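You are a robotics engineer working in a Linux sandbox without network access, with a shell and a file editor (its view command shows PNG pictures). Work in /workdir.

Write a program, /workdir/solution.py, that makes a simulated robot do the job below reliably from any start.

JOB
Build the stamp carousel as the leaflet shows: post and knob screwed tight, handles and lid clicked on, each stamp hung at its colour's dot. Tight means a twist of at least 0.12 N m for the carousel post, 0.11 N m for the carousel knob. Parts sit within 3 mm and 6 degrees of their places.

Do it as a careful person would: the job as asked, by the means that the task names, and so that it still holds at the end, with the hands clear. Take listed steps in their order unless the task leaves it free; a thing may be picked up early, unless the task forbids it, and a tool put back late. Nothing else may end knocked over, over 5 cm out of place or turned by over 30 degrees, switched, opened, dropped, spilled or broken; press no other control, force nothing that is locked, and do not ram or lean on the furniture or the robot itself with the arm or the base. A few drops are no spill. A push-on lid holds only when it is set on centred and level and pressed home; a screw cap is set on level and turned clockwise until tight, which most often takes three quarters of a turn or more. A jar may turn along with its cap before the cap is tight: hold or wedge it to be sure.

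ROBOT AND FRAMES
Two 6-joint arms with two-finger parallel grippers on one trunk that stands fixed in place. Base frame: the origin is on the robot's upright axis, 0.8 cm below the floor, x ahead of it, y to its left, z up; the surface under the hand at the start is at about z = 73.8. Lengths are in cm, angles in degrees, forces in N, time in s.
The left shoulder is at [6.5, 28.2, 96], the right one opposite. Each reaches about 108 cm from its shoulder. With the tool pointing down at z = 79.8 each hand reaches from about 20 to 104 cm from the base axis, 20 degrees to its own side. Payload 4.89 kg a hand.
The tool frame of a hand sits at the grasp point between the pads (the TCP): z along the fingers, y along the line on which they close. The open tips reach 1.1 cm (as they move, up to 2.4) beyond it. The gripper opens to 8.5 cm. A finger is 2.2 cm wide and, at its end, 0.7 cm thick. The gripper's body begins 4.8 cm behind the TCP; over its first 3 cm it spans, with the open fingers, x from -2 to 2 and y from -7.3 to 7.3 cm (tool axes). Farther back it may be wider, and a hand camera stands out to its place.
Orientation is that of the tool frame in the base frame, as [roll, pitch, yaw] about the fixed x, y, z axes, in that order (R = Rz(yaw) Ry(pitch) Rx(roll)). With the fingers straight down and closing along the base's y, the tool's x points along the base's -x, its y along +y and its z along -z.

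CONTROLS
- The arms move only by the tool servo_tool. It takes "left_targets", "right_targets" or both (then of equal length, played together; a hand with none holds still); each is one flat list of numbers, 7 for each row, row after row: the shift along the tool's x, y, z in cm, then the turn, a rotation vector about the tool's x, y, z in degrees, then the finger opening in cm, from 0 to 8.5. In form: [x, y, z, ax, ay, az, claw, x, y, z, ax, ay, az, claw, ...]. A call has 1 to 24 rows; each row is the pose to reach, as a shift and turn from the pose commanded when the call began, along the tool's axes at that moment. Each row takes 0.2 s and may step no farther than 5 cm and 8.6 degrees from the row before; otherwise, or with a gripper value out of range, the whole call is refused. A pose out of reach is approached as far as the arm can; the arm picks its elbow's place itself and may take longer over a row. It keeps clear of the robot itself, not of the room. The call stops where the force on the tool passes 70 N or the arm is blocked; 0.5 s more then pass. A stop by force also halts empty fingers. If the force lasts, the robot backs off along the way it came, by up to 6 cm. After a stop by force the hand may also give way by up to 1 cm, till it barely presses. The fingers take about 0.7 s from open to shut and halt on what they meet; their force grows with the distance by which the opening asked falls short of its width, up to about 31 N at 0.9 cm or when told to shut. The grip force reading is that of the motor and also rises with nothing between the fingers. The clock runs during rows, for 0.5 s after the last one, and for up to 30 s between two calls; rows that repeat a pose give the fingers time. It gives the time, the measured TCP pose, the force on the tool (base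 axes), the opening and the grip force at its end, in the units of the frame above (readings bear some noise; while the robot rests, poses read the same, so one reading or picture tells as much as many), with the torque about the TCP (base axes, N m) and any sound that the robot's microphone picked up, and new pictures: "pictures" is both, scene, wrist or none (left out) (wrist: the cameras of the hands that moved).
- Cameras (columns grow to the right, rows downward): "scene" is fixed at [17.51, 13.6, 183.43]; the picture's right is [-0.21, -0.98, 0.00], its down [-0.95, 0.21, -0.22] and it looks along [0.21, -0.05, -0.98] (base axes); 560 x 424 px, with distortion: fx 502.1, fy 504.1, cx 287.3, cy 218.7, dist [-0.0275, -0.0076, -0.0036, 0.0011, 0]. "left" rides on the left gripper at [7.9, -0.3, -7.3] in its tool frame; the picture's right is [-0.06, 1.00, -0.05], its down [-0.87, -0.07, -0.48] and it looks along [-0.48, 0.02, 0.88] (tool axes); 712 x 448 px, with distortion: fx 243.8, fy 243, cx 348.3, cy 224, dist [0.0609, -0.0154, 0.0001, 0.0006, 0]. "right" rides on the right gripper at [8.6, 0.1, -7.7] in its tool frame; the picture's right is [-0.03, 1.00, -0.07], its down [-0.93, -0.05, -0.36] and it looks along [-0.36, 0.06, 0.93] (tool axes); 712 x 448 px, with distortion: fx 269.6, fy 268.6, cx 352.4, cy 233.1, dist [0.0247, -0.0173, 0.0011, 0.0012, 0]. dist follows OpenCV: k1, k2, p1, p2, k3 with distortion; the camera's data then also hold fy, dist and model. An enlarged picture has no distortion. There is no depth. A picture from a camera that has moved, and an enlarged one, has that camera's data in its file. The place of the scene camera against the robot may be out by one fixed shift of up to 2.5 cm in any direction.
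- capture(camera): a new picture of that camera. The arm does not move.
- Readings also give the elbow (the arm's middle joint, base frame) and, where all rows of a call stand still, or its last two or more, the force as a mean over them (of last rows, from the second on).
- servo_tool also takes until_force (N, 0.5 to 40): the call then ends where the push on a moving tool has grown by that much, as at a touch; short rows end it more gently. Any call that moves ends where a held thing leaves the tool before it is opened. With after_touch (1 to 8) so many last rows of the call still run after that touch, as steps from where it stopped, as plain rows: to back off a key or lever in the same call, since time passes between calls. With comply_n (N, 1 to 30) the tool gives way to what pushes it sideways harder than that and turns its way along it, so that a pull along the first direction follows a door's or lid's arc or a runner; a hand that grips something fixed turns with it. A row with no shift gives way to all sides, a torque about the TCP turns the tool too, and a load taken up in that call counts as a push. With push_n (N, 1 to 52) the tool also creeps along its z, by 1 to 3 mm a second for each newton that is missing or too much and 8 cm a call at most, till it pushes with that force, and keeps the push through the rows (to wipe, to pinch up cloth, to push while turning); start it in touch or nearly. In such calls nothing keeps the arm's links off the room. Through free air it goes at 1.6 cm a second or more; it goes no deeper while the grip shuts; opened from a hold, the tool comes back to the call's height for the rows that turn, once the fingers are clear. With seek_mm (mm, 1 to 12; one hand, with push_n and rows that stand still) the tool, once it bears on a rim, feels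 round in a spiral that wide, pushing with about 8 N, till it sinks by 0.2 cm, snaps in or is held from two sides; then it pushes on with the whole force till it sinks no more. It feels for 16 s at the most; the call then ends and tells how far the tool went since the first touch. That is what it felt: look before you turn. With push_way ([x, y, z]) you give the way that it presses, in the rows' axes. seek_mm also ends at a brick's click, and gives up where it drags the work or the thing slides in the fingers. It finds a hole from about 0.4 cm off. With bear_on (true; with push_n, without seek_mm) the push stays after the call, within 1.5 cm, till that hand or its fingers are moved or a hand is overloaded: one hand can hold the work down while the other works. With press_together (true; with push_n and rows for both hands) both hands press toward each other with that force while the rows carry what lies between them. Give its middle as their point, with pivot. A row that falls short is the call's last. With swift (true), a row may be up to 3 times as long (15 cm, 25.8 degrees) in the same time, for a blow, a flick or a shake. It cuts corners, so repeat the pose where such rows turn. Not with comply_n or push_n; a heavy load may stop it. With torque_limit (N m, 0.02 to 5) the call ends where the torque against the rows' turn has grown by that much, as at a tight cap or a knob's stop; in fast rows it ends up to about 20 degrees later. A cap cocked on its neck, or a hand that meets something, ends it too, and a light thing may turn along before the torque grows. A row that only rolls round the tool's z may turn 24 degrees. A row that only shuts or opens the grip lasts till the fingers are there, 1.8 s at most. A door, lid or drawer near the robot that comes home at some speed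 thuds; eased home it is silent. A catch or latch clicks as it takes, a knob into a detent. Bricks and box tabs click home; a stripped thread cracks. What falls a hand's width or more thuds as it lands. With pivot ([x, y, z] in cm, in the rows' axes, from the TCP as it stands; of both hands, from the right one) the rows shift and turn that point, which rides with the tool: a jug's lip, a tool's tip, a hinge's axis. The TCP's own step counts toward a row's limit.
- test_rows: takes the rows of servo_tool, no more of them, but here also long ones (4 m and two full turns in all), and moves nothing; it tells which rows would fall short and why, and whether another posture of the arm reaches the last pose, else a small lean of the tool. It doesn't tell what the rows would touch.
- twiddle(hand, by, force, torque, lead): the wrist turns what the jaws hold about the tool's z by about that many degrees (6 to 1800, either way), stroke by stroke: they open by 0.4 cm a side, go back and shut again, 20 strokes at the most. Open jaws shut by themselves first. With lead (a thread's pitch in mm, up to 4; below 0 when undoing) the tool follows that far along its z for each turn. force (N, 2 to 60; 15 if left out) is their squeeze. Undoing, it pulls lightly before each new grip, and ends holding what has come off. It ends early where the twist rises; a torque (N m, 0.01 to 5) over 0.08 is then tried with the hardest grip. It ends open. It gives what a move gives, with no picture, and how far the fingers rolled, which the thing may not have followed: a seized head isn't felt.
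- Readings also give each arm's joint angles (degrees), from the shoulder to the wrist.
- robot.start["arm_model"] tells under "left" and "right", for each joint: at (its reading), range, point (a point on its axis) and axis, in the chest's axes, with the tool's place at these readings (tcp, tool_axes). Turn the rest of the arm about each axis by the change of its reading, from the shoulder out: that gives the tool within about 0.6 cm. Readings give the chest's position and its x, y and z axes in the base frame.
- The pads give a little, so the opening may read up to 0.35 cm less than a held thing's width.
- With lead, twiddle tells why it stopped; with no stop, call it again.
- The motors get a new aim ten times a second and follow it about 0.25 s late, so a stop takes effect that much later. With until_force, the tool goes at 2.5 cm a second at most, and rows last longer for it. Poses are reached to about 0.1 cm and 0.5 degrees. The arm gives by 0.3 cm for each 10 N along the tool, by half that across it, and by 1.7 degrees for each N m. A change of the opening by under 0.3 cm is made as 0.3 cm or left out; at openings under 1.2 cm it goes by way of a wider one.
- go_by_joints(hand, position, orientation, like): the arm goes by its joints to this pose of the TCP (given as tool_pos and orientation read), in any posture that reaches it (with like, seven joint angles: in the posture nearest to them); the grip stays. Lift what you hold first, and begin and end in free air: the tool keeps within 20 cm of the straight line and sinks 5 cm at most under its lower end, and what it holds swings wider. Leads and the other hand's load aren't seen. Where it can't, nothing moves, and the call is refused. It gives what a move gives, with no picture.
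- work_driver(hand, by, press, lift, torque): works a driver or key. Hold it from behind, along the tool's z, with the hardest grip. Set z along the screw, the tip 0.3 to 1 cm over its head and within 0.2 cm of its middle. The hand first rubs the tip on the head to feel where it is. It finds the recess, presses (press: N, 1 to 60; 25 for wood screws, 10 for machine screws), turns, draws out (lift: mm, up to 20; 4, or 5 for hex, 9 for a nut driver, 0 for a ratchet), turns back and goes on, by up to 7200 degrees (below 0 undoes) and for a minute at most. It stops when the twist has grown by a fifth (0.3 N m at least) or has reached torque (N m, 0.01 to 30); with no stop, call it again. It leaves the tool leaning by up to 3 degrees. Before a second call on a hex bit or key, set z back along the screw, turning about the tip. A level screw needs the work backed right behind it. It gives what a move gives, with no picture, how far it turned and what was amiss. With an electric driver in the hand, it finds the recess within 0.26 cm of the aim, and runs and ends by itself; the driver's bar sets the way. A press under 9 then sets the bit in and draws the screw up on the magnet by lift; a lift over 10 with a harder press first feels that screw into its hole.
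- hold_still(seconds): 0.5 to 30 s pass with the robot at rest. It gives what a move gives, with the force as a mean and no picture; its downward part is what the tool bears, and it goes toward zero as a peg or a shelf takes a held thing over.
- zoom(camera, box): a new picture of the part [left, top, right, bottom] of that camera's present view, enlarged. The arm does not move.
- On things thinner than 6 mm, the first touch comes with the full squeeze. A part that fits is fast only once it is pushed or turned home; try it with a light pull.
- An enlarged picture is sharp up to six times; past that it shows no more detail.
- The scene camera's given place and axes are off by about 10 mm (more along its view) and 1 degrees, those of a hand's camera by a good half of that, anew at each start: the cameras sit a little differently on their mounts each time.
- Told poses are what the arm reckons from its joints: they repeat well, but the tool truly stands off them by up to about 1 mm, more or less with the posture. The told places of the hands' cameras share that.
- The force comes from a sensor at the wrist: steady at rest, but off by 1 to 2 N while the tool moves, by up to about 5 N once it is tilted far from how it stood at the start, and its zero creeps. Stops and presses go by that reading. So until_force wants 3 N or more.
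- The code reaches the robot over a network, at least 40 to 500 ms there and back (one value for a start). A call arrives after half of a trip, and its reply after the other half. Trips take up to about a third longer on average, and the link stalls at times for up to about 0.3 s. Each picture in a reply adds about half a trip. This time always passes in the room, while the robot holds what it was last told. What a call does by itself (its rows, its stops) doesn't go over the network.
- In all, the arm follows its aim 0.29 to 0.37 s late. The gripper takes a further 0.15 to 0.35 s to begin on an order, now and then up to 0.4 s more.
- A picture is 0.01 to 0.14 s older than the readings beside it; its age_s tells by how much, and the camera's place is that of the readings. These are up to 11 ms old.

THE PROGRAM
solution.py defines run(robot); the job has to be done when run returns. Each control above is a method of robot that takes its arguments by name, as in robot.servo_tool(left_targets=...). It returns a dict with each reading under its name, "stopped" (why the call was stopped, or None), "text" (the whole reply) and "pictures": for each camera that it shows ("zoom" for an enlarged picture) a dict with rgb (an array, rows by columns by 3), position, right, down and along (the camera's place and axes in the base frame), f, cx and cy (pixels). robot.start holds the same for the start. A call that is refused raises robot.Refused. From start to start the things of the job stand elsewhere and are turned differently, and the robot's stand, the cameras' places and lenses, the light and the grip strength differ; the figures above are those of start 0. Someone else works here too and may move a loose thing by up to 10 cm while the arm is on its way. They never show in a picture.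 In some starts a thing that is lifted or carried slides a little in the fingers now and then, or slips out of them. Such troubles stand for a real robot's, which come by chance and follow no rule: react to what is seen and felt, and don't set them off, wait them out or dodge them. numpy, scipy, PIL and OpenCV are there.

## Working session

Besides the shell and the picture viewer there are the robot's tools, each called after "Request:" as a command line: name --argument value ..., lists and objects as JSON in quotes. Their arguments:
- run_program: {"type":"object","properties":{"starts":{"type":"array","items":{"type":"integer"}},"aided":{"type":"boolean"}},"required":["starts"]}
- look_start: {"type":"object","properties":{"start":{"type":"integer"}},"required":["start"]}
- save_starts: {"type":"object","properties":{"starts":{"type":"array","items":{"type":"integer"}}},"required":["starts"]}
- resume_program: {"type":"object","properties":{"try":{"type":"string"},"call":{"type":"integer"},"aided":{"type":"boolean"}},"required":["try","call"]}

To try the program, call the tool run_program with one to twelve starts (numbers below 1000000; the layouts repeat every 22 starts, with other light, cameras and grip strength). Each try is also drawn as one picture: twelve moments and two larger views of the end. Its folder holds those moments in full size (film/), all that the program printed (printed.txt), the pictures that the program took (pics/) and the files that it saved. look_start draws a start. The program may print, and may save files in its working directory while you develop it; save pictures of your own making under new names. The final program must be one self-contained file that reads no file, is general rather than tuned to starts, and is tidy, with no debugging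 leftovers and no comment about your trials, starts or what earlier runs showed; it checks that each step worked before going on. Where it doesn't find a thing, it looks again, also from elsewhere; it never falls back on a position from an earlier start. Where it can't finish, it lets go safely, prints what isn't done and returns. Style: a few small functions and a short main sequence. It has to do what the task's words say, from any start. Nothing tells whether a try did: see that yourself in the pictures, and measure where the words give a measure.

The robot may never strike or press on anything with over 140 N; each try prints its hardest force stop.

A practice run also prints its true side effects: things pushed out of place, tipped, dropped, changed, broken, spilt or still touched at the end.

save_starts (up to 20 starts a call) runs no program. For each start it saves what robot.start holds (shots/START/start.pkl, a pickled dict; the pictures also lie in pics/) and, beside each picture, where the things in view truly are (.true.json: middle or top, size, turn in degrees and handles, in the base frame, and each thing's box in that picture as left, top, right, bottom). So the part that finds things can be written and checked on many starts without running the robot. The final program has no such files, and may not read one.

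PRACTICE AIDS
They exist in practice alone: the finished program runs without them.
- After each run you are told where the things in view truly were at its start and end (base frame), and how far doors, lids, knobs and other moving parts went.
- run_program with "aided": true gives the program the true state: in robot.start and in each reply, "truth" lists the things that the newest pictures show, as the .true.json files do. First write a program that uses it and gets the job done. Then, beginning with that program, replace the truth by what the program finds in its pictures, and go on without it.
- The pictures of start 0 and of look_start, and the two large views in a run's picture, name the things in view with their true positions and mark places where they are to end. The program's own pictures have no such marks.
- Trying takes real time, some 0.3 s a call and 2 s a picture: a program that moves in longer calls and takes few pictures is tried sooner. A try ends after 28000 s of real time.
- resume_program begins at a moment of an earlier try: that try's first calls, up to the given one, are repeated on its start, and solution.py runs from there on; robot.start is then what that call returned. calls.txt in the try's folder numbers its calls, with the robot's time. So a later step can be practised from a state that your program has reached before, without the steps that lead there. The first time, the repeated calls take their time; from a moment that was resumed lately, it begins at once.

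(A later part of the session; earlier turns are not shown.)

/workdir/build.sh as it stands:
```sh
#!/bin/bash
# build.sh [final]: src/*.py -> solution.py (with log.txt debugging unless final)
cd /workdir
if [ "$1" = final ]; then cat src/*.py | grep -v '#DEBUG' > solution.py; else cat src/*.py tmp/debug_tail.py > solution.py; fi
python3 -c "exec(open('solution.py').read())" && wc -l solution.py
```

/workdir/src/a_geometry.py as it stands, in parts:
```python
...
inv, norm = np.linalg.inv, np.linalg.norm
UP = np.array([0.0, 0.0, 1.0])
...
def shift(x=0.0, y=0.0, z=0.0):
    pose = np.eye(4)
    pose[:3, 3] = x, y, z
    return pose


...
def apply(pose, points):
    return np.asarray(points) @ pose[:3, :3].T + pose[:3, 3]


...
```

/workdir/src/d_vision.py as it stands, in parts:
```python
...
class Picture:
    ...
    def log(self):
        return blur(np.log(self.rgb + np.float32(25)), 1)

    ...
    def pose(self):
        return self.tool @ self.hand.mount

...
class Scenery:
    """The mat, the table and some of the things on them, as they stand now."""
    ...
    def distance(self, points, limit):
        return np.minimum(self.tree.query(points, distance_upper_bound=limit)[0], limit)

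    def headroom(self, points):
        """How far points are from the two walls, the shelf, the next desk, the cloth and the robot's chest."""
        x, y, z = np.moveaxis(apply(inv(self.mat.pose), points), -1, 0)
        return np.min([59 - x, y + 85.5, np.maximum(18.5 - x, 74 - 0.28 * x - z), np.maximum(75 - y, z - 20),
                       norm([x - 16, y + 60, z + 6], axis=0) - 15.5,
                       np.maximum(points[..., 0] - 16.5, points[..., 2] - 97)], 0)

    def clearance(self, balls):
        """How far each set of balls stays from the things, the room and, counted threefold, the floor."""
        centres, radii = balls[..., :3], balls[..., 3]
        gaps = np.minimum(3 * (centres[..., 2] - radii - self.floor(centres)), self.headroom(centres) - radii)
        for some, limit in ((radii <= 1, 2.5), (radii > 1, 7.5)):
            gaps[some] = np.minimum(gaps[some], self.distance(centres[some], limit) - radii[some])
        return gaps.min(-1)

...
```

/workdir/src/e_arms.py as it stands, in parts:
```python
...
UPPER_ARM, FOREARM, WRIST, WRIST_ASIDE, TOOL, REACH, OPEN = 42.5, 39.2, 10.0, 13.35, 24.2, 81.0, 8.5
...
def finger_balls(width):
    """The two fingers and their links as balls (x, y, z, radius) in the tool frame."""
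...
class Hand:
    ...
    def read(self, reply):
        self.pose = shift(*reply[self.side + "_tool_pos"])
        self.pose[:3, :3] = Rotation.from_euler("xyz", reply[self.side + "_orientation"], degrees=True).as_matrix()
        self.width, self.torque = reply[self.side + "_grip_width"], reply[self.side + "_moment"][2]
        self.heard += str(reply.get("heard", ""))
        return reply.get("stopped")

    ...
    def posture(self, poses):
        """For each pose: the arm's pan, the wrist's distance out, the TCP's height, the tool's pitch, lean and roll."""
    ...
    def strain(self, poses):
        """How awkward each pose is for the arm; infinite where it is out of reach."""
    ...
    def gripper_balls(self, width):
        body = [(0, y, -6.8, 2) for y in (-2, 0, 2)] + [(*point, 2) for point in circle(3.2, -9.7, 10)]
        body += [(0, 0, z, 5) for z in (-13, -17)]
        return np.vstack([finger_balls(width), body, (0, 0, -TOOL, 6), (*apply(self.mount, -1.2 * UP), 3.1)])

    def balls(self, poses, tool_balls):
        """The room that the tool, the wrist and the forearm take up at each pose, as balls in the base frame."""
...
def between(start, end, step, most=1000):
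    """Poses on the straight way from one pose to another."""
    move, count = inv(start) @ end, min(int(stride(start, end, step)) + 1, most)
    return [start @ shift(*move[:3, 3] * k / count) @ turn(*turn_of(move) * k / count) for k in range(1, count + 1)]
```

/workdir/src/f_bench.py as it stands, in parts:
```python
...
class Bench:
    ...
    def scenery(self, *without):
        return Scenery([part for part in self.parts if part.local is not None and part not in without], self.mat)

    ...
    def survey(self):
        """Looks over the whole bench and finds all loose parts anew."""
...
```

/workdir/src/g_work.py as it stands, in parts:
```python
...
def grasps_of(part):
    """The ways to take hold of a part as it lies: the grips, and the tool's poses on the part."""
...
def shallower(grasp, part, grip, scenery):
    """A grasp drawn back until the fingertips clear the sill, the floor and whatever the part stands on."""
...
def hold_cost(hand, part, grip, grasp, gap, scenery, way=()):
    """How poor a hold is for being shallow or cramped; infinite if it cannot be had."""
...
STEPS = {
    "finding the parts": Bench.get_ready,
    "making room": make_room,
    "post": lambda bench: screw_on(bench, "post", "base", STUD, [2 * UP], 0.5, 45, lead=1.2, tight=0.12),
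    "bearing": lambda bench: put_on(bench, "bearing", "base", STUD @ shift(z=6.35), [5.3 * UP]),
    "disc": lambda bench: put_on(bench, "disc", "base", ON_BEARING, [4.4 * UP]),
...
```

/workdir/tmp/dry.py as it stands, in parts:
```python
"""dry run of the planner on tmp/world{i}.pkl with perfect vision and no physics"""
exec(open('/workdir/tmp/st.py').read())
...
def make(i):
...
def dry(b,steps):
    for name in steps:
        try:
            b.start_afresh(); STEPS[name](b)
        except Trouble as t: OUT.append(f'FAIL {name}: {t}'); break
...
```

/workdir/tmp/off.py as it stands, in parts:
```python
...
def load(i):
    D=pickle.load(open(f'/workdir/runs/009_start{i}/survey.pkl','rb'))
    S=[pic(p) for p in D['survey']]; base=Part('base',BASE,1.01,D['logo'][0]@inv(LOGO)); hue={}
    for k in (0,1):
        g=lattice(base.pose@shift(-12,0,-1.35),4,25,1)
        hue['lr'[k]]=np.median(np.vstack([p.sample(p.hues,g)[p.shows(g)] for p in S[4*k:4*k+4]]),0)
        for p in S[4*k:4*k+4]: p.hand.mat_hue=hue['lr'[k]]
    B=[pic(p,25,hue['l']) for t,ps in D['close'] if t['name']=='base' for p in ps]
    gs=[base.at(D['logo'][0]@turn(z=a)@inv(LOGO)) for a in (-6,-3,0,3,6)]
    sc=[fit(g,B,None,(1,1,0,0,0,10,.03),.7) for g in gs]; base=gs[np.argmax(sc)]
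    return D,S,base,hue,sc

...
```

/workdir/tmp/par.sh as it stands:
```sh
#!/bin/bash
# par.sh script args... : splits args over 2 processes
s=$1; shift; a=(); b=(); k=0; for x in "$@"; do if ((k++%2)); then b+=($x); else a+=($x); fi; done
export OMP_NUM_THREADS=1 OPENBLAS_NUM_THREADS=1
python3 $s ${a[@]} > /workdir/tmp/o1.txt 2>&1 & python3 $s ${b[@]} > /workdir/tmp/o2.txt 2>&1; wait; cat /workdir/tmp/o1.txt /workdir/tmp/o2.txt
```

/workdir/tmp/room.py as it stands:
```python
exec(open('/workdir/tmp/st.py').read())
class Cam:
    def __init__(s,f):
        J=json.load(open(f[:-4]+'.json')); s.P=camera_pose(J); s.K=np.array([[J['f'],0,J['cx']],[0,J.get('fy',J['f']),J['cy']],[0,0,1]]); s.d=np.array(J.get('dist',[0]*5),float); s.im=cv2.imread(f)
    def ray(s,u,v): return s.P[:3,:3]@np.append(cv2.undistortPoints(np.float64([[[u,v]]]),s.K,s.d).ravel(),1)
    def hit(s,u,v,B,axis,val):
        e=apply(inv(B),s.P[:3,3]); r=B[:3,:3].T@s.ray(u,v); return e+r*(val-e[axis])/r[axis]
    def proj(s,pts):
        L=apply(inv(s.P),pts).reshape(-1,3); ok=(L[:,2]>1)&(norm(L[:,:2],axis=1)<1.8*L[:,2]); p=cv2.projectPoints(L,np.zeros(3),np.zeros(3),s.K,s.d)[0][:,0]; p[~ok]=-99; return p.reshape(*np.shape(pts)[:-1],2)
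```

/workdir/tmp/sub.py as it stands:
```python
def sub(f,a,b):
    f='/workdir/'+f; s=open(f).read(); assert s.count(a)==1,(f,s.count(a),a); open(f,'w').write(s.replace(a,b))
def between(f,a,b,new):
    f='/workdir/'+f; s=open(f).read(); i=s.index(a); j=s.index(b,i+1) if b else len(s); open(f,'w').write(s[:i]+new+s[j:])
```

View /workdir/tmp/m.png

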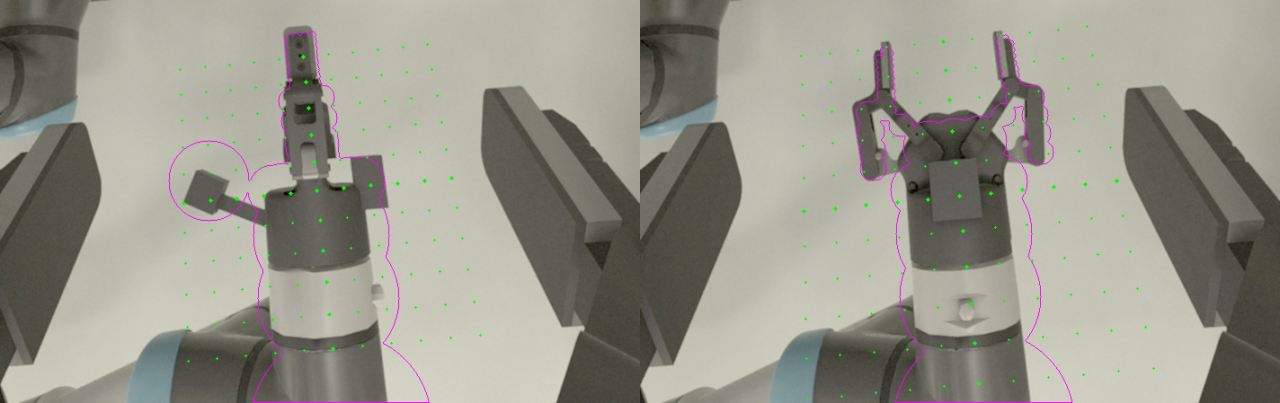

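```bash
cd /workdir && PYTHONPATH=tmp python3 - <<'E'
from sub import *
A='src/e_arms.py'
between(A,"    def gripper_balls(self, width):","    def balls(self, poses",'''    def gripper_balls(self, width):
        """The fingers, the body, the box on its back and the camera on its strut."""
        body = [(0, y, -6.8, 2) for y in (-2, 0, 2)] + [(0, 0, z, 4.2) for z in (-11, -14, -17)] + [(0, 0, -TOOL, 6)]
        box = [(-4.6, y, z, 1.5) for y in (-0.8, 0.8) for z in (-8.8, -11.3)]
        return np.vstack([finger_balls(width), body, box, (5, 0, -11.3, 1.3), (*apply(self.mount, -1.7 * UP), 2.8)])

''')
E
./build.sh; tmp/par.sh tmp/dry.py 0 1 2 3 4 5 6 7 8 9 10 11 | awk '{print $1, NF-4, /FAIL/ ? $0 : ""}' | tr '\n' ';'
```

```text
1668 solution.py
0 24 ;2 24 ;4 22 ;6 21 ;8 32 8 posL0 beaL1 disL0 colL2 knoL0 gre*R1 hanR3/ greR2 hanR3/ redR2 han*L8 hanL1 bluR2 ora*R1 han*R2 hanR3/ oraR2 hanR5/ purL2 FAIL yellow stamp: there is no way to take hold of the handle 14s rows 4615;10 26 ;1 26 ;3 23 ;5 20 ;7 21 ;9 24 ;11 23 ;
```

```bash
cd /workdir && cat > tmp/t1.py <<'E'
__name__='x'
exec(open('tmp/dry.py').read())
b=make(8); dry(b,list(STEPS)[1:]); h=b['handle']; print(h.centre,apply(inv(b.mat.pose),h.centre),h.pose[:3,2],apply(inv(b['leaflet'].pose),h.centre))
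sc=b.scenery(h); grips,G=grasps_of(h)
for p in b.parts:
    if p is not h and p.local is not None and (d:=cKDTree(p.skin).query(h.skin)[0].min())<5: print(p.name,d)
R=[]
for hand in b.hands:
    for grip,g in zip(grips,G):
        if np.isfinite(hand.strain(h.pose@g)[0]):
            g=shallower(g,h,grip,sc); B=hand.balls([h.pose@g@shift(z=-k) for k in (0,2,4.5)],hand.gripper_balls(grip.width*h.size+.55))
            d=sc.distance(B[...,:3],8)-B[...,3]; k=np.unravel_index(d.argmin(),d.shape)
            R.append((sc.clearance(B).min(),hand.side,grip.height,d.min(),(sc.headroom(B[...,:3])-B[...,3]).min(),apply(inv(h.pose@g),B[k][:3]),hand.posture(h.pose@g).round(),hold_cost(hand,h,grip,g,.55,sc)))
for r in sorted(R,key=first,reverse=True)[:8]: print(*map(_fmt,r))
E
python3 tmp/t1.py; python3 - <<'E'
import cv2
i=cv2.imread('/workdir/tmp/w8.png'); cv2.imwrite('/workdir/tmp/m.png',i[448:,712:])
E
```

```text
[ 52.39 -45.18  73.94] [  6.39 -48.39   0.5 ] [-0.99 -0.06  0.1 ] [-13.96 -37.96  -6.73]
1.01 right 4.07 2.00 1.01 [  0.    0.  -24.2] [[-10.  23.  77. -33. -19.  28.]] inf
1.01 right 4.07 2.00 1.01 [  0.    0.  -24.2] [[ -10.   23.   77.  -33.  -19. -152.]] inf
0.84 right 4.07 2.00 0.84 [  0.    0.  -24.2] [[ -4.  50.  76.  36. -30. -10.]] inf
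0.79 right 4.07 0.79 0.89 [  0.    0.  -28.7] [[ -5.  57.  76.  52. -27. -17.]] inf
0.70 left 4.07 2.00 0.70 [ -0.    0.  -24.2] [[-46.  80.  77. -10. -35.  50.]] inf
0.70 left 4.07 2.00 0.70 [  0.    0.  -24.2] [[ -46.   80.   77.  -10.  -35. -130.]] inf
0.70 right 4.07 2.00 0.70 [ -0.    0.  -24.2] [[ -3.  43.  77.  19. -31.  -1.]] inf
0.68 right 4.07 2.00 0.68 [ -0.   -0.  -24.2] [[ -6.  29.  76. -16. -27.  18.]] inf
```

View /workdir/tmp/m.png

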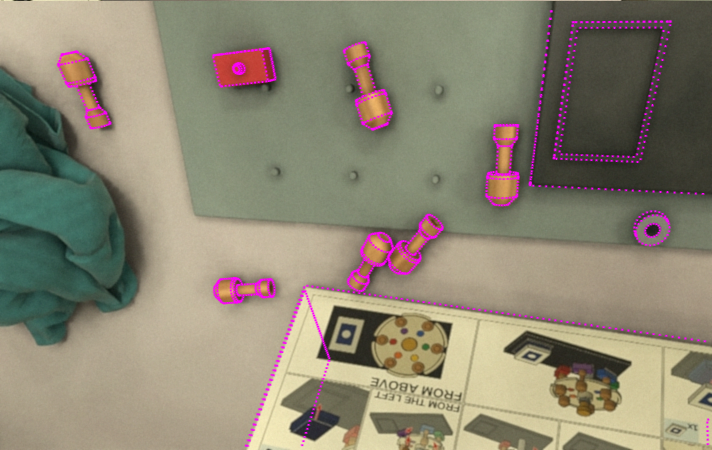

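```bash
cd /workdir && cat > tmp/t1.py <<'E'
exec(open('tmp/room.py').read())
G=np.stack(np.meshgrid(np.arange(-2,36,.5),np.arange(-80,-42,.5),np.arange(-.5,14,.5),indexing='ij'),-1); out=np.zeros(G.shape[:3]); n=out.copy()
def add(bgr,px):
    global out,n
    f=cv2.GaussianBlur(bgr.astype(np.float32)+4,(0,0),1.2); r=np.log(f[...,2]/f[...,1]); m=np.uint8(r<np.median(r)-.3); m=cv2.morphologyEx(m,cv2.MORPH_CLOSE,np.ones((25,25)))|np.uint8(f.max(-1)<55)
    ok=np.all((px>0)&(px<np.subtract(m.shape[::-1],1)),-1); p=np.int32(np.where(ok[...,None],px,0)); out+=ok&(m[p[...,1],p[...,0]]==0); n+=ok
for i in range(12):
    s,mat,parts=pickle.load(open(f'tmp/world{i}.pkl','rb'))
    for f in [f'shots/{i}/pics/000_right.png']+(glob.glob('runs/022_start3/pics/0[12]*right.png')*3 if i==3 else []):
        c=Cam(f); add(c.im,c.proj(apply(mat,G)))
    for d in pickle.load(open(f'runs/009_start{i}/survey.pkl','rb'))['survey'][4:]:
        L=apply(inv(d['pose'])@mat,G); add(d['rgb'][...,::-1],d['centre']+d['f']*L[...,:2]/L[...,2:])
occ=(out<.2*n)&(n>5); H=np.where(occ,G[...,2],-1).max(-1)
print('   ',*['%3d'%y for y in G[0,::4,0,1]])
for i in range(0,len(H),4): print('%3d'%G[i,0,0,0],*['%3d'%h if h>-1 else '  .' for h in H[i,::4]])
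E
python3 tmp/t1.py
```

```text
    -80 -78 -76 -74 -72 -70 -68 -66 -64 -62 -60 -58 -56 -54 -52 -50 -48 -46 -44
 -2   .   .   .   .   .   .   .   .   .   .   .   .   .   .   .   .   .   .   .
  0   .   .   .   .   .   .   .   .   .   .   .   .   .   .   .   .   .   .   .
  2   .   .   .   .   .   .   .   .   .   .   .   .   .   .   .   .   .   .   .
  4   .   .   .   .   .   .   .   .   .   .   .   .   7   9  13  11  13   .   .
  6   .   .   .   .   .   .   .   .   .   .   4   6  10  13  13  12  13   .   .
  8   .   .   .   .   .   .   .   .   .   .   5   9  12  13  13  13  12   .   .
 10   .   .   .   .   .   .   .   .   .   6   8  10  13  13  13  13  13   .   .
 12   .   .   .   .   .   .   .   2   5   7  10  13  13  13  13  13  12   .   .
 14   .   .   .   .   .   .   2   4   7  13  13  13  13  13  13  13  10   .   .
 16   .   .   .   .   .   0   3   8  13  13  13  13  13  13  13  12   9   .   .
 18   .   .   .   .   .   0   4  10  12  13  13  13  13  13  12  10   7   .   .
 20   .   .   .   .   .   0   6   9  11  12  13  12  12  11  10   8   4   .   .
 22   .   .   .   .   .   1   6   8  10  11  11  11  11  10   9   5   .   .   .
 24   .   .   .   .   .   2   4   6   8   9   9   9   9   7   4   2   .   .   .
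 26   .   .   .   .   .   1   3   5   6   6   6   5   6   0   1   .   .   .   .
 28   .   .   .   .   .   0   1   2   2   2   3   4   .   .   .   .   .   .   .
 30   .   .   .   .   .   .   .   0   0   1   2   .   .   .   .   .   .   .   .
 32   .   .   .   .   .   .   .   .   .   .   .   .   .   .   .   .   .   .   .
 34   .   .   .   .   .   .   .   .   .   .   .   .   .   .   .   .   .   .   .
```

```bash
cd /workdir && sed -i 's/norm(\[x - 16, y + 60, z + 6\], axis=0) - 15.5/norm([x - 17, y + 59.5, z + 3], axis=0) - 12.7/' src/d_vision.py && ./build.sh && tmp/par.sh tmp/dry.py 8 6 2 0 | awk '{print $1, NF-4, /FAIL/ ? $0 : ""}' | tr '\n' ';'; mkdir -p tmp/wb; cp tmp/world*.pkl tmp/wb/; tmp/par.sh tmp/off.py 0 1 2 3 4 5 6 7 8 9 10 11 | grep -v leaflet | sed 's/ mat [0-9.]*//; s/([0-9]*)//g' | cut -c1-260; cp tmp/wb/* tmp/
```

```text
1668 solution.py
8 24 ;2 23 ;6 21 ;0 24 ;0 | disc 64/0 | lid 89/0 | pad 64/21 | red 52/34 t10 | oran 58/44 t14 | yell 59/38 | gree 57/30 | blue 53/35 | purp 58/43 | bear 76/0 | knob 68/29 | hand 47,42,41,39,39,34/14 | post 46/0 | coll 72/0 58s
2 | disc 63/0 | lid 89/0 | pad 59/35 | red 58/48 | oran 58/41 | yell 59/32 | gree 36/36 t5 | blue 55/32 | purp 52/37 | bear 87/28 | knob 71/34 | hand 65,62,52,49,46,46/0 | post 41/0 | coll 77/0 57s
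4 | disc 64/0 | lid 86/0 | pad 65/43 | red 56/47 t10 | oran 57/30 8s | yell 57/41 t6 | gree 57/39 | blue 58/36 | purp 54/28 | bear 90/27 | knob 72/26 | hand 63,47,45,43,42,41/0 | post 41/0 | coll 80/0 62s
6 | disc 66/0 | lid 88/0 | pad 57/41 | red 61/30 | oran 61/37 | yell 66/37 | gree 60/33 t15 | blue 63/35 | purp 53/31 | bear 84/24 | knob 70/26 | hand 44,44,43,43,41,40/14 | post 42/0 | coll 64/0 58s
8 | disc 66/0 | lid 89/0 | pad 55/6 | red 53/33 | oran 59/38 | yell 58/41 t6 | gree 45/44 t166 ERR[0.5] | blue 51/34 | purp 55/39 | bear 88/27 | knob 67/27 | hand 42,42,40,40,37,36/0 | post 43/0 | coll 65/0 53s
10 | disc 64/0 | lid 87/0 | pad 64/32 | red 38/29 t85 ERR[0.5] | oran 61/38 t5 8s | yell 52/36 | gree 45/37 t11 | blue 59/41 | purp 59/34 | bear 87/0 | knob 69/26 | hand 65,61,44,39,36,35/0 | post 42/0 | coll 78/0 60s
1 | disc 64/0 | lid 89/0 | pad 62/42 | red 48/40 t12 | oran 58/35 | yell 58/36 | gree 46/39 | blue 57/30 | purp 34/29 t161 ERR[0.6] | bear 75/0 | knob 75/25 | hand 49,44,43,42,40,37/14 | post 39/0 | coll 75/0 60s
3 | disc 57/0 | lid 87/0 | pad 66/2 | red 55/38 | oran 54/38 t6 | yell 62/37 | gree 60/39 | blue 61/37 | purp 52/32 | bear 85/0 | knob 70/28 | hand 49,45,44,43,41,36/0 | post 44/0 | coll 70/23 57s
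5 | disc 62/0 | lid 87/0 | pad 60/36 | red 57/37 | oran 60/34 | yell 57/41 | gree 48/36 | blue 61/35 | purp 42/40 t166 | bear 88/26 | knob 69/32 | hand 61,50,45,42,41,38/0 | post 37/0 | coll 72/0 60s
7 | disc 62/0 | lid 87/0 | pad 59/33 | red 50/34 | oran 57/33 | yell 61/39 | gree 49/37 | blue 57/34 | purp 56/30 | bear 89/28 | knob 69/24 | hand 48,48,42,38,38,33/0 | post 47/0 | coll 75/0 65s
9 | disc 63/0 | lid 87/0 | pad 58/15 | red 61/40 | oran 56/42 | yell 62/35 | gree 51/28 | blue 48/33 | purp 56/35 | bear 75/0 | knob 63/28 | hand 66,65,52,46,44,35/0 | post 43/0 | coll 65/0 58s
11 | disc 62/0 | lid 87/0 | pad 47/39 | red 63/35 | oran 58/38 | yell 58/34 | gree 57/36 | blue 56/38 | purp 54/24 | bear 87/28 | knob 64/31 | hand 49,48,46,42,41,38/0 | post 40/0 | coll 72/0 52s
```

Request:
run_program --starts '[23,2,6,8,10,11,13,14,15,16]' --aided true

```text
start 23: the program ran to its end; ended at 2854 s after 1002 calls; force stops 0; side effects: none; picture: runs/027_start23/film.png
truly, at the start (base frame, cm): brass bearing middle [69.9, 25.7, 73.4], turned -157.0 degrees; slotted disc middle [78.9, 41.2, 73.9], turned -42.0 degrees; grey collar middle [60.1, 16.2, 73.4], turned 56.0 degrees; red stamp block middle [60.3, -36.7, 73.9], turned 35.0 degrees; orange stamp block middle [68.8, -12.8, 74.1], turned -132.0 degrees; yellow stamp block middle [68.8, -37.5, 73.5], turned 122.0 degrees; green stamp block middle [66.4, -18.7, 74.1], turned -97.0 degrees; blue stamp block middle [56.7, -7.5, 74.1], turned 105.0 degrees; purple stamp block middle [52.7, 6.0, 74.1], turned -130.0 degrees; small ink pad middle [57.8, 25.7, 73.8], turned 83.0 degrees; carousel post middle [80.2, 23.7, 78.6], turned -142.0 degrees; carousel knob middle [63.9, 4.4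, 74.3], turned -62.0 degrees; stamp handle middle [85.7, -14.8, 74.0], turned 42.0 degrees; stamp handle middle [96.5, -17.6, 73.4], turned 92.0 degrees; stamp handle middle [91.6, -30.7, 73.6], turned 16.0 degrees; stamp handle middle [80.4, -8.0, 74.0], turned 8.0 degrees
truly, at the end (base frame, cm): brass bearing middle [74.5, 12.1, 81.2], turned -158.0 degrees; slotted disc middle [74.5, 12.1, 82.7], turned -84.0 degrees; grey collar middle [74.5, 12.1, 84.1], turned 60.0 degrees; red stamp block middle [75.1, 6.7, 78.4], turned 6.0 degrees; orange stamp block middle [79.5, 9.9, 78.4], turned -114.0 degrees; yellow stamp block middle [78.9, 15.3, 78.4], turned 126.0 degrees; green stamp block middle [73.9, 17.6, 78.4], turned -173.0 degrees; blue stamp block middle [69.5, 14.4, 78.4], turned 66.0 degrees; purple stamp block middle [70.0, 9.0, 78.4], turned 126.0 degrees; small ink pad middle [76.0, -0.2, 75.2], turned 97.0 degrees; carousel post middle [74.5, 12.2, 80.0], turned 14.0 degrees; carousel knob middle [74.5, 12.2, 86.0], turned -67.0 degrees; stamp handle middle [79.5, 9.9, 81.7], turned -32.0 degrees; stamp handle middle [73.9, 17.6, 81.7], turned 121.0 degrees; stamp handle middle [78.9, 15.3, 81.7], turned 158.0 degrees; stamp handle middle [69.5, 14.4, 81.7], turned -15.0 degrees
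Trouble: the handle slipped from the fingers
The carousel is built.

start 2: the program ran to its end; ended at 3072 s after 1099 calls; force stops 0; side effects: none; picture: runs/027_start2/film.png
truly, at the start (base frame, cm): brass bearing middle [77.4, 23.7, 73.6], turned -47.0 degrees; slotted disc middle [96.7, 57.1, 74.1], turned -125.0 degrees; grey collar middle [88.4, 35.6, 73.6], turned 142.0 degrees; red stamp block middle [66.3, 13.6, 74.3], turned -86.0 degrees; orange stamp block middle [74.7, -24.2, 73.8], turned -9.0 degrees; yellow stamp block middle [64.9, 5.4, 74.3], turned -131.0 degrees; green stamp block middle [68.9, -21.1, 74.1], turned 66.0 degrees; blue stamp block middle [74.3, 2.3, 74.3], turned -144.0 degrees; purple stamp block middle [76.3, -4.6, 74.3], turned 88.0 degrees; small ink pad middle [81.2, 36.8, 74.0], turned 172.0 degrees; carousel post middle [91.8, 37.2, 78.8], turned -16.0 degrees; carousel knob middle [74.9, 18.8, 74.5], turned 168.0 degrees; stamp handle middle [96.1, -1.7, 73.8], turned 17.0 degrees; stamp handle middle [104.3, -5.5, 73.6], turned -138.0 degrees; stamp handle middle [88.5, -24.9, 73.6], turned 31.0 degrees; stamp handle middle [85.1, -0.7, 75.8], turned -66.0 degrees
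truly, at the end (base frame, cm): brass bearing middle [86.7, 23.8, 81.3], turned -66.0 degrees; slotted disc middle [86.7, 23.8, 82.7], turned -96.0 degrees; grey collar middle [86.7, 23.8, 84.1], turned 156.0 degrees; red stamp block middle [86.1, 18.3, 78.5], turned -8.0 degrees; orange stamp block middle [91.1, 20.6, 78.5], turned 55.0 degrees; yellow stamp block middle [91.6, 26.0, 78.5], turned -64.0 degrees; green stamp block middle [87.2, 29.1, 78.5], turned 174.0 degrees; blue stamp block middle [82.2, 26.9, 78.5], turned -126.0 degrees; purple stamp block middle [81.7, 21.6, 78.6], turned 114.0 degrees; small ink pad middle [85.7, 11.6, 75.3], turned -95.0 degrees; carousel post middle [86.7, 23.8, 80.1], turned 168.0 degrees; carousel knob middle [86.7, 23.8, 86.0], turned 138.0 degrees; stamp handle middle [81.7, 21.6, 81.7], turned 139.0 degrees; stamp handle middle [91.6, 26.0, 81.7], turned -108.0 degrees; stamp handle middle [91.1, 20.6, 81.7], turned 16.0 degrees; stamp handle middle [86.1, 18.3, 81.7], turned 13.0 degrees
Trouble: the bearing slipped from the fingers
Trouble: the left arm fell short
Trouble: the left arm fell short
Trouble: the left arm fell short
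Trouble: the right hand met something
Trouble: the handle slipped from the fingers
The carousel is built.

start 6: the program ran to its end; ended at 2596 s after 891 calls; force stops 0; side effects: none; picture: runs/027_start6/film.png
truly, at the start (base frame, cm): brass bearing middle [34.6, 23.8, 73.2], turned 2.0 degrees; slotted disc middle [47.8, 47.0, 73.6], turned -64.0 degrees; grey collar middle [59.5, 12.3, 73.2], turned 75.0 degrees; red stamp block middle [33.2, 17.9, 73.9], turned 124.0 degrees; orange stamp block middle [31.3, -11.5, 73.9], turned 135.0 degrees; yellow stamp block middle [32.1, -19.2, 73.9], turned 35.0 degrees; green stamp block middle [28.6, -0.1, 73.7], turned -113.0 degrees; blue stamp block middle [33.1, -32.0, 73.3], turned -30.0 degrees; purple stamp block middle [33.8, 8.0, 73.9], turned -166.0 degrees; small ink pad middle [37.1, 30.1, 73.6], turned 99.0 degrees; carousel post middle [54.7, 31.3, 78.4], turned -144.0 degrees; carousel knob middle [39.3, 12.7, 74.1], turned -106.0 degrees; stamp handle middle [63.9, -10.1, 73.2], turned -27.0 degrees; stamp handle middle [65.8, -16.1, 73.2], turned 30.0 degrees; stamp handle middle [65.8, -24.5, 73.2], turned 64.0 degrees; stamp handle middle [51.0, -3.9, 73.7], turned 142.0 degrees
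truly, at the end (base frame, cm): slotted disc middle [50.9, 17.4, 82.4], turned -88.0 degrees; grey collar middle [50.8, 17.4, 83.8], turned 54.0 degrees; red stamp block middle [51.0, 11.9, 78.2], turned 180.0 degrees; orange stamp block middle [55.7, 14.8, 78.2], turned 60.0 degrees; yellow stamp block middle [55.5, 20.3, 78.2], turned 122.0 degrees; green stamp block middle [50.7, 22.9, 78.2], turned 2.0 degrees; blue stamp block middle [46.1, 20.0, 78.2], turned -117.0 degrees; purple stamp block middle [46.2, 14.5, 78.2], turned -59.0 degrees; small ink pad middle [51.1, 5.0, 74.9], turned 92.0 degrees; carousel post middle [50.9, 17.4, 79.7], turned -135.0 degrees; carousel knob middle [50.9, 17.4, 85.7], turned 64.0 degrees; stamp handle middle [55.7, 14.8, 81.4], turned -83.0 degrees; stamp handle middle [46.2, 14.5, 81.4], turned 83.0 degrees; stamp handle middle [55.5, 20.3, 81.4], turned -99.0 degrees; stamp handle middle [50.7, 22.9, 81.4], turned 171.0 degrees; stamp handle middle [51.0, 11.9, 81.4], turned 9.0 degrees
Trouble: the disc slipped from the fingers
Trouble: the collar has moved
The carousel is built.

start 8: the program ran to its end; ended at 2423 s after 903 calls; force stops 0; side effects: none; picture: runs/027_start8/film.png
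truly, at the start (base frame, cm): brass bearing middle [45.1, 2.6, 73.9], turned -179.0 degrees; slotted disc middle [67.1, 38.3, 74.4], turned -10.0 degrees; grey collar middle [64.3, -0.4, 73.9], turned -33.0 degrees; red stamp block middle [51.7, -30.4, 74.6], turned -88.0 degrees; orange stamp block middle [33.4, -18.3, 74.6], turned -167.0 degrees; yellow stamp block middle [39.5, -6.1, 74.6], turned 148.0 degrees; green stamp block middle [30.8, -35.5, 74.6], turned 13.0 degrees; blue stamp block middle [44.5, -21.4, 74.6], turned -73.0 degrees; purple stamp block middle [36.1, 11.5, 74.6], turned 58.0 degrees; small ink pad middle [42.4, 24.8, 74.3], turned 148.0 degrees; carousel post middle [63.2, 17.5, 79.1], turned 108.0 degrees; carousel knob middle [40.4, 3.5, 74.8], turned -44.0 degrees; stamp handle middle [65.5, -18.4, 74.1], turned 47.0 degrees; stamp handle middle [66.9, -22.5, 73.9], turned 59.0 degrees; stamp handle middle [69.7, -35.0, 73.9], turned 167.0 degrees; stamp handle middle [59.4, -11.3, 74.5], turned -74.0 degrees
truly, at the end (base frame, cm): brass bearing middle [56.0, 7.8, 81.7], turned -165.0 degrees; slotted disc middle [56.0, 7.8, 83.1], turned -94.0 degrees; grey collar middle [56.0, 7.7, 84.5], turned -33.0 degrees; red stamp block middle [55.6, 2.4, 78.9], turned -3.0 degrees; orange stamp block middle [60.6, 4.7, 78.9], turned -124.0 degrees; yellow stamp block middle [61.0, 10.2, 78.9], turned 115.0 degrees; green stamp block middle [56.4, 13.2, 78.9], turned -6.0 degrees; blue stamp block middle [51.5, 10.8, 78.9], turned -121.0 degrees; purple stamp block middle [51.2, 5.4, 78.9], turned 116.0 degrees; small ink pad middle [55.1, -4.5, 75.7], turned -94.0 degrees; carousel post middle [56.0, 7.8, 80.4], turned -90.0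 degrees; carousel knob middle [56.0, 7.8, 86.5], turned 143.0 degrees; stamp handle middle [60.6, 4.7, 82.1], turned 112.0 degrees; stamp handle middle [51.2, 5.4, 82.1], turned -166.0 degrees; stamp handle middle [55.6, 2.4, 82.1], turned -98.0 degrees; stamp handle middle [51.5, 10.8, 82.1], turned 29.0 degrees
The carousel is built.

start 10: the program ran to its end; ended at 2807 s after 971 calls; force stops 0; side effects: none; picture: runs/027_start10/film.png
truly, at the start (base frame, cm): brass bearing middle [78.8, 31.8, 73.1], turned -110.0 degrees; slotted disc middle [80.5, 42.6, 73.6], turned 53.0 degrees; grey collar middle [73.0, 17.4, 73.1], turned -169.0 degrees; red stamp block middle [73.9, -39.1, 73.1], turned 167.0 degrees; orange stamp block middle [62.7, -7.0, 73.8], turned 100.0 degrees; yellow stamp block middle [70.5, -32.5, 73.8], turned 164.0 degrees; green stamp block middle [60.8, -37.1, 73.7], turned -143.0 degrees; blue stamp block middle [61.1, 3.4, 73.8], turned 8.0 degrees; purple stamp block middle [59.1, -30.0, 73.8], turned 170.0 degrees; small ink pad middle [68.4, 22.6, 73.5], turned 16.0 degrees; carousel post middle [84.7, 20.0, 78.2], turned -71.0 degrees; carousel knob middle [66.5, -1.0, 74.0], turned -79.0 degrees; stamp handle middle [86.0, -14.2, 73.7], turned -96.0 degrees; stamp handle middle [88.8, -28.5, 73.7], turned -72.0 degrees; stamp handle middle [105.5, -23.6, 73.1], turned -158.0 degrees; stamp handle middle [82.0, -18.6, 73.7], turned -47.0 degrees
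truly, at the end (base frame, cm): brass bearing middle [80.2, 8.2, 80.7], turned -96.0 degrees; slotted disc middle [80.2, 8.2, 82.1], turned -90.0 degrees; grey collar middle [80.2, 8.2, 83.5], turned -169.0 degrees; red stamp block middle [80.2, 2.8, 78.0], turned -1.0 degrees; orange stamp block middle [84.8, 5.4, 78.0], turned 60.0 degrees; yellow stamp block middle [84.8, 10.8, 78.0], turned 121.0 degrees; green stamp block middle [80.2, 13.6, 78.0], turned 180.0 degrees; blue stamp block middle [75.6, 10.8, 78.0], turned 60.0 degrees; purple stamp block middle [75.6, 5.5, 78.0], turned 120.0 degrees; small ink pad middle [80.3, -3.9, 74.8], turned 90.0 degrees; carousel post middle [80.2, 8.2, 79.5], turned 43.0 degrees; carousel knob middle [80.2, 8.2, 85.4], turned 69.0 degrees; stamp handle middle [84.8, 5.4, 81.2], turned -170.0 degrees; stamp handle middle [75.6, 5.5, 81.2], turned 158.0 degrees; stamp handle middle [84.8, 10.8, 81.2], turned 118.0 degrees; stamp handle middle [75.6, 10.8, 81.2], turned 52.0 degrees
Trouble: the bearing slipped from the fingers
Trouble: the right hand met something
The carousel is built.

start 11: the program ran to its end; ended at 2844 s after 1024 calls; force stops 0; side effects: none; picture: runs/027_start11/film.png
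truly, at the start (base frame, cm): brass bearing middle [37.5, 24.3, 74.7], turned -153.0 degrees; slotted disc middle [52.5, 38.4, 75.2], turned 120.0 degrees; grey collar middle [39.2, 7.8, 74.7], turned -105.0 degrees; red stamp block middle [37.1, -10.3, 75.4], turned 42.0 degrees; orange stamp block middle [36.9, -28.6, 75.4], turned 73.0 degrees; yellow stamp block middle [26.5, -27.2, 75.4], turned 62.0 degrees; green stamp block middle [31.2, -14.1, 75.4], turned 169.0 degrees; blue stamp block middle [30.1, -6.2, 75.4], turned 97.0 degrees; purple stamp block middle [29.2, 8.0, 75.4], turned 123.0 degrees; small ink pad middle [39.9, 33.3, 75.1], turned -160.0 degrees; carousel post middle [53.2, 28.4, 79.8], turned 157.0 degrees; carousel knob middle [38.9, 14.1, 75.6], turned -86.0 degrees; stamp handle middle [58.0, -11.9, 74.9], turned -77.0 degrees; stamp handle middle [66.6, -17.1, 74.7], turned 55.0 degrees; stamp handle middle [61.9, -18.8, 74.7], turned 162.0 degrees; stamp handle middle [48.2, -5.6, 75.2], turned 17.0 degrees
truly, at the end (base frame, cm): slotted disc middle [48.4, 15.2, 83.8], turned -90.0 degrees; grey collar middle [48.4, 15.2, 85.2], turned -111.0 degrees; red stamp block middle [48.3, 9.8, 79.6], turned 1.0 degrees; orange stamp block middle [53.2, 12.5, 79.6], turned 60.0 degrees; yellow stamp block middle [53.0, 17.9, 79.6], turned 120.0 degrees; green stamp block middle [48.4, 20.6, 79.6], turned -180.0 degrees; blue stamp block middle [43.8, 17.9, 79.6], turned 61.0 degrees; purple stamp block middle [43.9, 12.5, 79.6], turned 120.0 degrees; small ink pad middle [48.4, 3.0, 76.4], turned -90.0 degrees; carousel post middle [48.4, 15.2, 81.1], turned -69.0 degrees; carousel knob middle [48.4, 15.2, 87.0], turned -77.0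 degrees; stamp handle middle [53.0, 17.9, 82.8], turned 27.0 degrees; stamp handle middle [53.2, 12.5, 82.8], turned 22.0 degrees; stamp handle middle [43.9, 12.5, 82.8], turned 162.0 degrees; stamp handle middle [48.4, 20.6, 82.8], turned 19.0 degrees; stamp handle middle [48.3, 9.8, 82.8], turned -95.0 degrees
Trouble: the disc does not sit as it should
Trouble: the left hand met something
Trouble: the left hand met something
Trouble: the left hand met something
Trouble: the pad does not sit as it should
The carousel is built.

start 13: the program ran to its end; ended at 2549 s after 887 calls; force stops 0; side effects: none; picture: runs/027_start13/film.png
truly, at the start (base frame, cm): brass bearing middle [35.6, 28.2, 74.7], turned -64.0 degrees; slotted disc middle [59.3, 47.8, 75.1], turned -156.0 degrees; grey collar middle [41.4, 26.8, 74.6], turned 31.0 degrees; red stamp block middle [36.9, -13.5, 75.4], turned -67.0 degrees; orange stamp block middle [52.3, -27.9, 75.4], turned 153.0 degrees; yellow stamp block middle [33.4, 8.2, 75.4], turned -83.0 degrees; green stamp block middle [43.5, -32.5, 74.8], turned 167.0 degrees; blue stamp block middle [44.5, 0.4, 75.4], turned -106.0 degrees; purple stamp block middle [35.1, -22.4, 75.4], turned 72.0 degrees; small ink pad middle [43.2, 36.6, 75.1], turned -179.0 degrees; carousel post middle [54.6, 29.4, 79.7], turned 88.0 degrees; carousel knob middle [39.2, 10.4, 75.5], turned -106.0 degrees; stamp handle middle [65.3, 1.3, 74.9], turned -34.0 degrees; stamp handle middle [66.3, -13.5, 74.9], turned 39.0 degrees; stamp handle middle [80.5, -9.5, 74.7], turned 60.0 degrees; stamp handle middle [58.4, -4.1, 75.2], turned -18.0 degrees
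truly, at the end (base frame, cm): brass bearing middle [52.9, 16.5, 82.3], turned -57.0 degrees; slotted disc middle [52.9, 16.5, 83.6], turned -86.0 degrees; grey collar middle [52.9, 16.5, 85.0], turned 32.0 degrees; red stamp block middle [53.2, 11.1, 79.5], turned 5.0 degrees; orange stamp block middle [57.6, 14.1, 79.5], turned -115.0 degrees; yellow stamp block middle [57.4, 19.5, 79.5], turned -56.0 degrees; green stamp block middle [52.5, 21.8, 79.5], turned -177.0 degrees; blue stamp block middle [48.1, 18.9, 79.5], turned -118.0 degrees; purple stamp block middle [48.5, 13.5, 79.5], turned 124.0 degrees; small ink pad middle [53.8, 4.5, 76.4], turned 95.0 degrees; carousel post middle [52.9, 16.5, 81.0], turned 165.0 degrees; carousel knob middle [52.9, 16.5, 86.9], turned -136.0 degrees; stamp handle middle [57.6, 14.1, 82.7], turned -52.0 degrees; stamp handle middle [57.4, 19.5, 82.7], turned -99.0 degrees; stamp handle middle [48.5, 13.5, 82.7], turned 118.0 degrees; stamp handle middle [48.1, 18.9, 82.7], turned -20.0 degrees
The carousel is built.

start 14: the program ran to its end; ended at 136 s after 48 calls; force stops 0; side effects: none; picture: runs/027_start14/film.png
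truly, at the start (base frame, cm): brass bearing middle [31.1, 12.9, 74.1], turned 105.0 degrees; slotted disc middle [49.5, 44.1, 74.6], turned 42.0 degrees; grey collar middle [35.9, 10.2, 74.1], turned 3.0 degrees; red stamp block middle [26.5, -14.7, 74.8], turned -104.0 degrees; orange stamp block middle [25.7, 0.1, 74.8], turned 178.0 degrees; yellow stamp block middle [31.4, -31.3, 74.8], turned -34.0 degrees; green stamp block middle [42.8, -32.6, 74.8], turned 46.0 degrees; blue stamp block middle [32.1, -9.2, 74.8], turned 71.0 degrees; purple stamp block middle [35.8, -32.3, 74.8], turned 124.0 degrees; small ink pad middle [32.1, 25.8, 74.5], turned 175.0 degrees; carousel post middle [52.1, 26.1, 79.4], turned -91.0 degrees; carousel knob middle [31.4, 4.2, 75.0], turned -24.0 degrees; stamp handle middle [56.3, -13.0, 74.7], turned 3.0 degrees; stamp handle middle [55.8, -18.0, 74.6], turned -106.0 degrees; stamp handle middle [64.5, -24.1, 74.1], turned -101.0 degrees; stamp handle middle [46.7, -6.5, 74.7], turned 31.0 degrees
truly, at the end (base frame, cm): brass bearing middle [31.1, 12.9, 74.1], turned 105.0 degrees; slotted disc middle [49.5, 44.1, 74.6], turned 42.0 degrees; grey collar middle [35.9, 10.2, 74.1], turned 3.0 degrees; red stamp block middle [26.5, -14.7, 74.8], turned -104.0 degrees; orange stamp block middle [25.7, 0.1, 74.8], turned 178.0 degrees; yellow stamp block middle [31.4, -31.3, 74.8], turned -34.0 degrees; green stamp block middle [42.8, -32.6, 74.8], turned 46.0 degrees; blue stamp block middle [32.1, -9.2, 74.8], turned 71.0 degrees; purple stamp block middle [35.8, -32.3, 74.8], turned 124.0 degrees; small ink pad middle [32.1, 25.8, 74.5], turned 175.0 degrees; carousel post middle [52.1, 26.1, 79.4], turned -91.0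 degrees; carousel knob middle [31.4, 4.2, 75.0], turned -24.0 degrees; stamp handle middle [56.3, -13.0, 74.7], turned 3.0 degrees; stamp handle middle [55.8, -18.0, 74.6], turned -106.0 degrees; stamp handle middle [64.5, -24.1, 74.1], turned -101.0 degrees; stamp handle middle [46.7, -6.5, 74.7], turned 31.0 degrees
Trouble: the base is not to be seen
Trouble: the base is not to be seen
Trouble: the base is not to be seen
Trouble: the base is not to be seen
Trouble: the base is not to be seen
Trouble: the base is not to be seen
Trouble: the base is not to be seen
Trouble: the base is not to be seen
Trouble: matmul: Input operand 0 does not have enough dimensions (has 0, gufunc core with signature (n?,k),(k,m?)->(n?,m?) requires 1)
Trouble: matmul: Input operand 0 does not have enough dimensions (has 0, gufunc core with signature (n?,k),(k,m?)->(n?,m?) requires 1)
Trouble: matmul: Input operand 0 does not have enough dimensions (has 0, gufunc core with signature (n?,k),(k,m?)->(n?,m?) requires 1)
Trouble: matmul: Input operand 0 does not have enough dimensions (has 0, gufunc core with signature (n?,k),(k,m?)->(n?,m?) requires 1)
Trouble: matmul: Input operand 0 does not have enough dimensions (has 0, gufunc core with signature (n?,k),(k,m?)->(n?,m?) requires 1)
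Trouble: matmul: Input operand 0 does not have enough dimensions (has 0, gufunc core with signature (n?,k),(k,m?)->(n?,m?) requires 1)
Trouble: matmul: Input operand 0 does not have enough dimensions (has 0, gufunc core with signature (n?,k),(k,m?)->(n?,m?) requires 1)
Trouble: matmul: Input operand 0 does not have enough dimensions (has 0, gufunc core with signature (n?,k),(k,m?)->(n?,m?) requires 1)
Not done: finding the parts, making room, post, bearing, disc, collar, knob, turning the disc, green stamp, red stamp, blue stamp, orange stamp, purple stamp, yellow stamp, ink pad, lid, last look at the disc, last look at the green stamp, last look at the red stamp, last look at the blue stamp, last look at the orange stamp, last look at the purple stamp, last look at the yellow stamp

start 15: the program ran to its end; ended at 2418 s after 838 calls; force stops 0; side effects: none; picture: runs/027_start15/film.png
truly, at the start (base frame, cm): brass bearing middle [50.9, 23.4, 74.7], turned -98.0 degrees; slotted disc middle [69.8, 49.4, 75.2], turned -74.0 degrees; grey collar middle [62.8, 29.9, 74.7], turned -110.0 degrees; red stamp block middle [49.7, 9.2, 75.4], turned -58.0 degrees; orange stamp block middle [53.3, -27.3, 75.4], turned 0.0 degrees; yellow stamp block middle [54.2, 1.3, 75.4], turned 27.0 degrees; green stamp block middle [60.6, -11.1, 75.4], turned 68.0 degrees; blue stamp block middle [53.4, -7.8, 75.4], turned 119.0 degrees; purple stamp block middle [57.5, -5.1, 75.4], turned 114.0 degrees; small ink pad middle [51.3, 39.6, 75.1], turned -84.0 degrees; carousel post middle [71.7, 30.0, 79.9], turned 141.0 degrees; carousel knob middle [60.4, 11.5, 75.6], turned 30.0 degrees; stamp handle middle [80.6, -0.7, 75.1], turned 14.0 degrees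; stamp handle middle [90.5, -18.7, 74.7], turned 23.0 degrees; stamp handle middle [76.7, -24.7, 75.3], turned -40.0 degrees; stamp handle middle [71.9, -8.3, 75.3], turned -66.0 degrees
truly, at the end (base frame, cm): brass bearing middle [68.9, 18.5, 82.5], turned -98.0 degrees; slotted disc middle [68.8, 18.4, 84.0], turned -83.0 degrees; grey collar middle [68.8, 18.4, 85.4], turned -104.0 degrees; red stamp block middle [69.5, 13.0, 79.7], turned 6.0 degrees; orange stamp block middle [73.9, 16.2, 79.7], turned 68.0 degrees; yellow stamp block middle [73.2, 21.7, 79.7], turned 128.0 degrees; green stamp block middle [68.1, 23.9, 79.7], turned 7.0 degrees; blue stamp block middle [63.8, 20.5, 79.7], turned 67.0 degrees; purple stamp block middle [64.5, 15.1, 79.7], turned 128.0 degrees; small ink pad middle [70.5, 6.2, 76.5], turned -83.0 degrees; carousel post middle [68.9, 18.4, 81.3], turned 7.0 degrees; carousel knob middle [68.9, 18.4, 87.3], turned -75.0 degrees; stamp handle middle [64.5, 15.1, 83.0], turned -3.0 degrees; stamp handle middle [73.2, 21.7, 83.0], turned 96.0 degrees; stamp handle middle [73.9, 16.2, 83.0], turned -64.0 degrees; stamp handle middle [63.8, 20.5, 83.0], turned -60.0 degrees
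Trouble: the lid slipped from the fingers
The carousel is built.

start 16: the program ran to its end; ended at 2969 s after 936 calls; force stops 0; side effects: none; picture: runs/027_start16/film.png
truly, at the start (base frame, cm): brass bearing middle [46.6, 35.4, 74.2], turned -43.0 degrees; slotted disc middle [60.6, 54.7, 74.7], turned 126.0 degrees; grey collar middle [38.4, 27.8, 74.2], turned -81.0 degrees; red stamp block middle [41.0, -15.9, 74.9], turned 51.0 degrees; orange stamp block middle [42.2, -7.9, 74.9], turned -165.0 degrees; yellow stamp block middle [39.8, 11.8, 74.9], turned 93.0 degrees; green stamp block middle [39.8, -26.2, 74.3], turned 170.0 degrees; blue stamp block middle [52.1, -20.5, 74.9], turned 8.0 degrees; purple stamp block middle [33.4, 10.0, 74.9], turned 64.0 degrees; small ink pad middle [46.3, 43.1, 74.6], turned -91.0 degrees; carousel post middle [58.9, 35.9, 79.4], turned 126.0 degrees; carousel knob middle [43.1, 20.0, 75.1], turned -147.0 degrees; stamp handle middle [59.8, 3.0, 74.8], turned 73.0 degrees; stamp handle middle [78.7, -8.7, 74.2], turned -65.0 degrees; stamp handle middle [65.0, -21.2, 74.4], turned -94.0 degrees; stamp handle middle [55.4, 0.3, 76.4], turned -24.0 degrees
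truly, at the end (base frame, cm): brass bearing middle [53.0, 24.7, 82.1], turned -56.0 degrees; slotted disc middle [53.0, 24.6, 83.5], turned -86.0 degrees; grey collar middle [53.0, 24.6, 84.9], turned -95.0 degrees; red stamp block middle [53.3, 19.0, 79.2], turned 6.0 degrees; orange stamp block middle [57.9, 22.1, 79.2], turned -117.0 degrees; yellow stamp block middle [57.6, 27.6, 79.2], turned 122.0 degrees; green stamp block middle [52.6, 30.1, 79.2], turned -178.0 degrees; blue stamp block middle [48.0, 27.0, 79.2], turned 63.0 degrees; purple stamp block middle [48.3, 21.5, 79.2], turned 124.0 degrees; small ink pad middle [54.0, 12.2, 76.0], turned 95.0 degrees; carousel post middle [53.0, 24.7, 80.8], turned -132.0 degrees; carousel knob middle [53.0, 24.7, 86.9], turned -34.0 degrees; stamp handle middle [57.9, 22.1, 82.5], turned 144.0 degrees; stamp handle middle [57.6, 27.6, 82.5], turned 95.0 degrees; stamp handle middle [48.3, 21.5, 82.5], turned 9.0 degrees; stamp handle middle [53.3, 19.0, 82.5], turned -73.0 degrees
Trouble: the collar does not go into its place
Trouble: the pad has moved
The carousel is built.
```

```bash
cd /workdir; cp -r src tmp/src_027; sort -k2 -n tmp/mem.txt | tail -1; tail -qn1 runs/027_start*/log.txt | cut -d' ' -f3- | tr '\n' ';'; python3 - <<'E'
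import cv2,glob,numpy as np
F=sorted(glob.glob('/workdir/runs/027_start14/pics/*zoom.png'))
I=[cv2.imread(f) for f in F[:2]]
cv2.imwrite('/workdir/tmp/m.png',cv2.resize(np.hstack(I),None,fx=.8,fy=.8))
E
```

```text
17:00:02 2608 1.72
END real 3221 s cpu 374 s pics 331;END real 3513 s cpu 408 s pics 347;END real 3097 s cpu 358 s pics 304;END real 99 s cpu 1 s pics 8;END real 3007 s cpu 361 s pics 293;END real 3665 s cpu 375 s pics 316;END real 3745 s cpu 426 s pics 366;END real 3426 s cpu 391 s pics 331;END real 3152 s cpu 368 s pics 304;END real 2929 s cpu 360 s pics 305;
```

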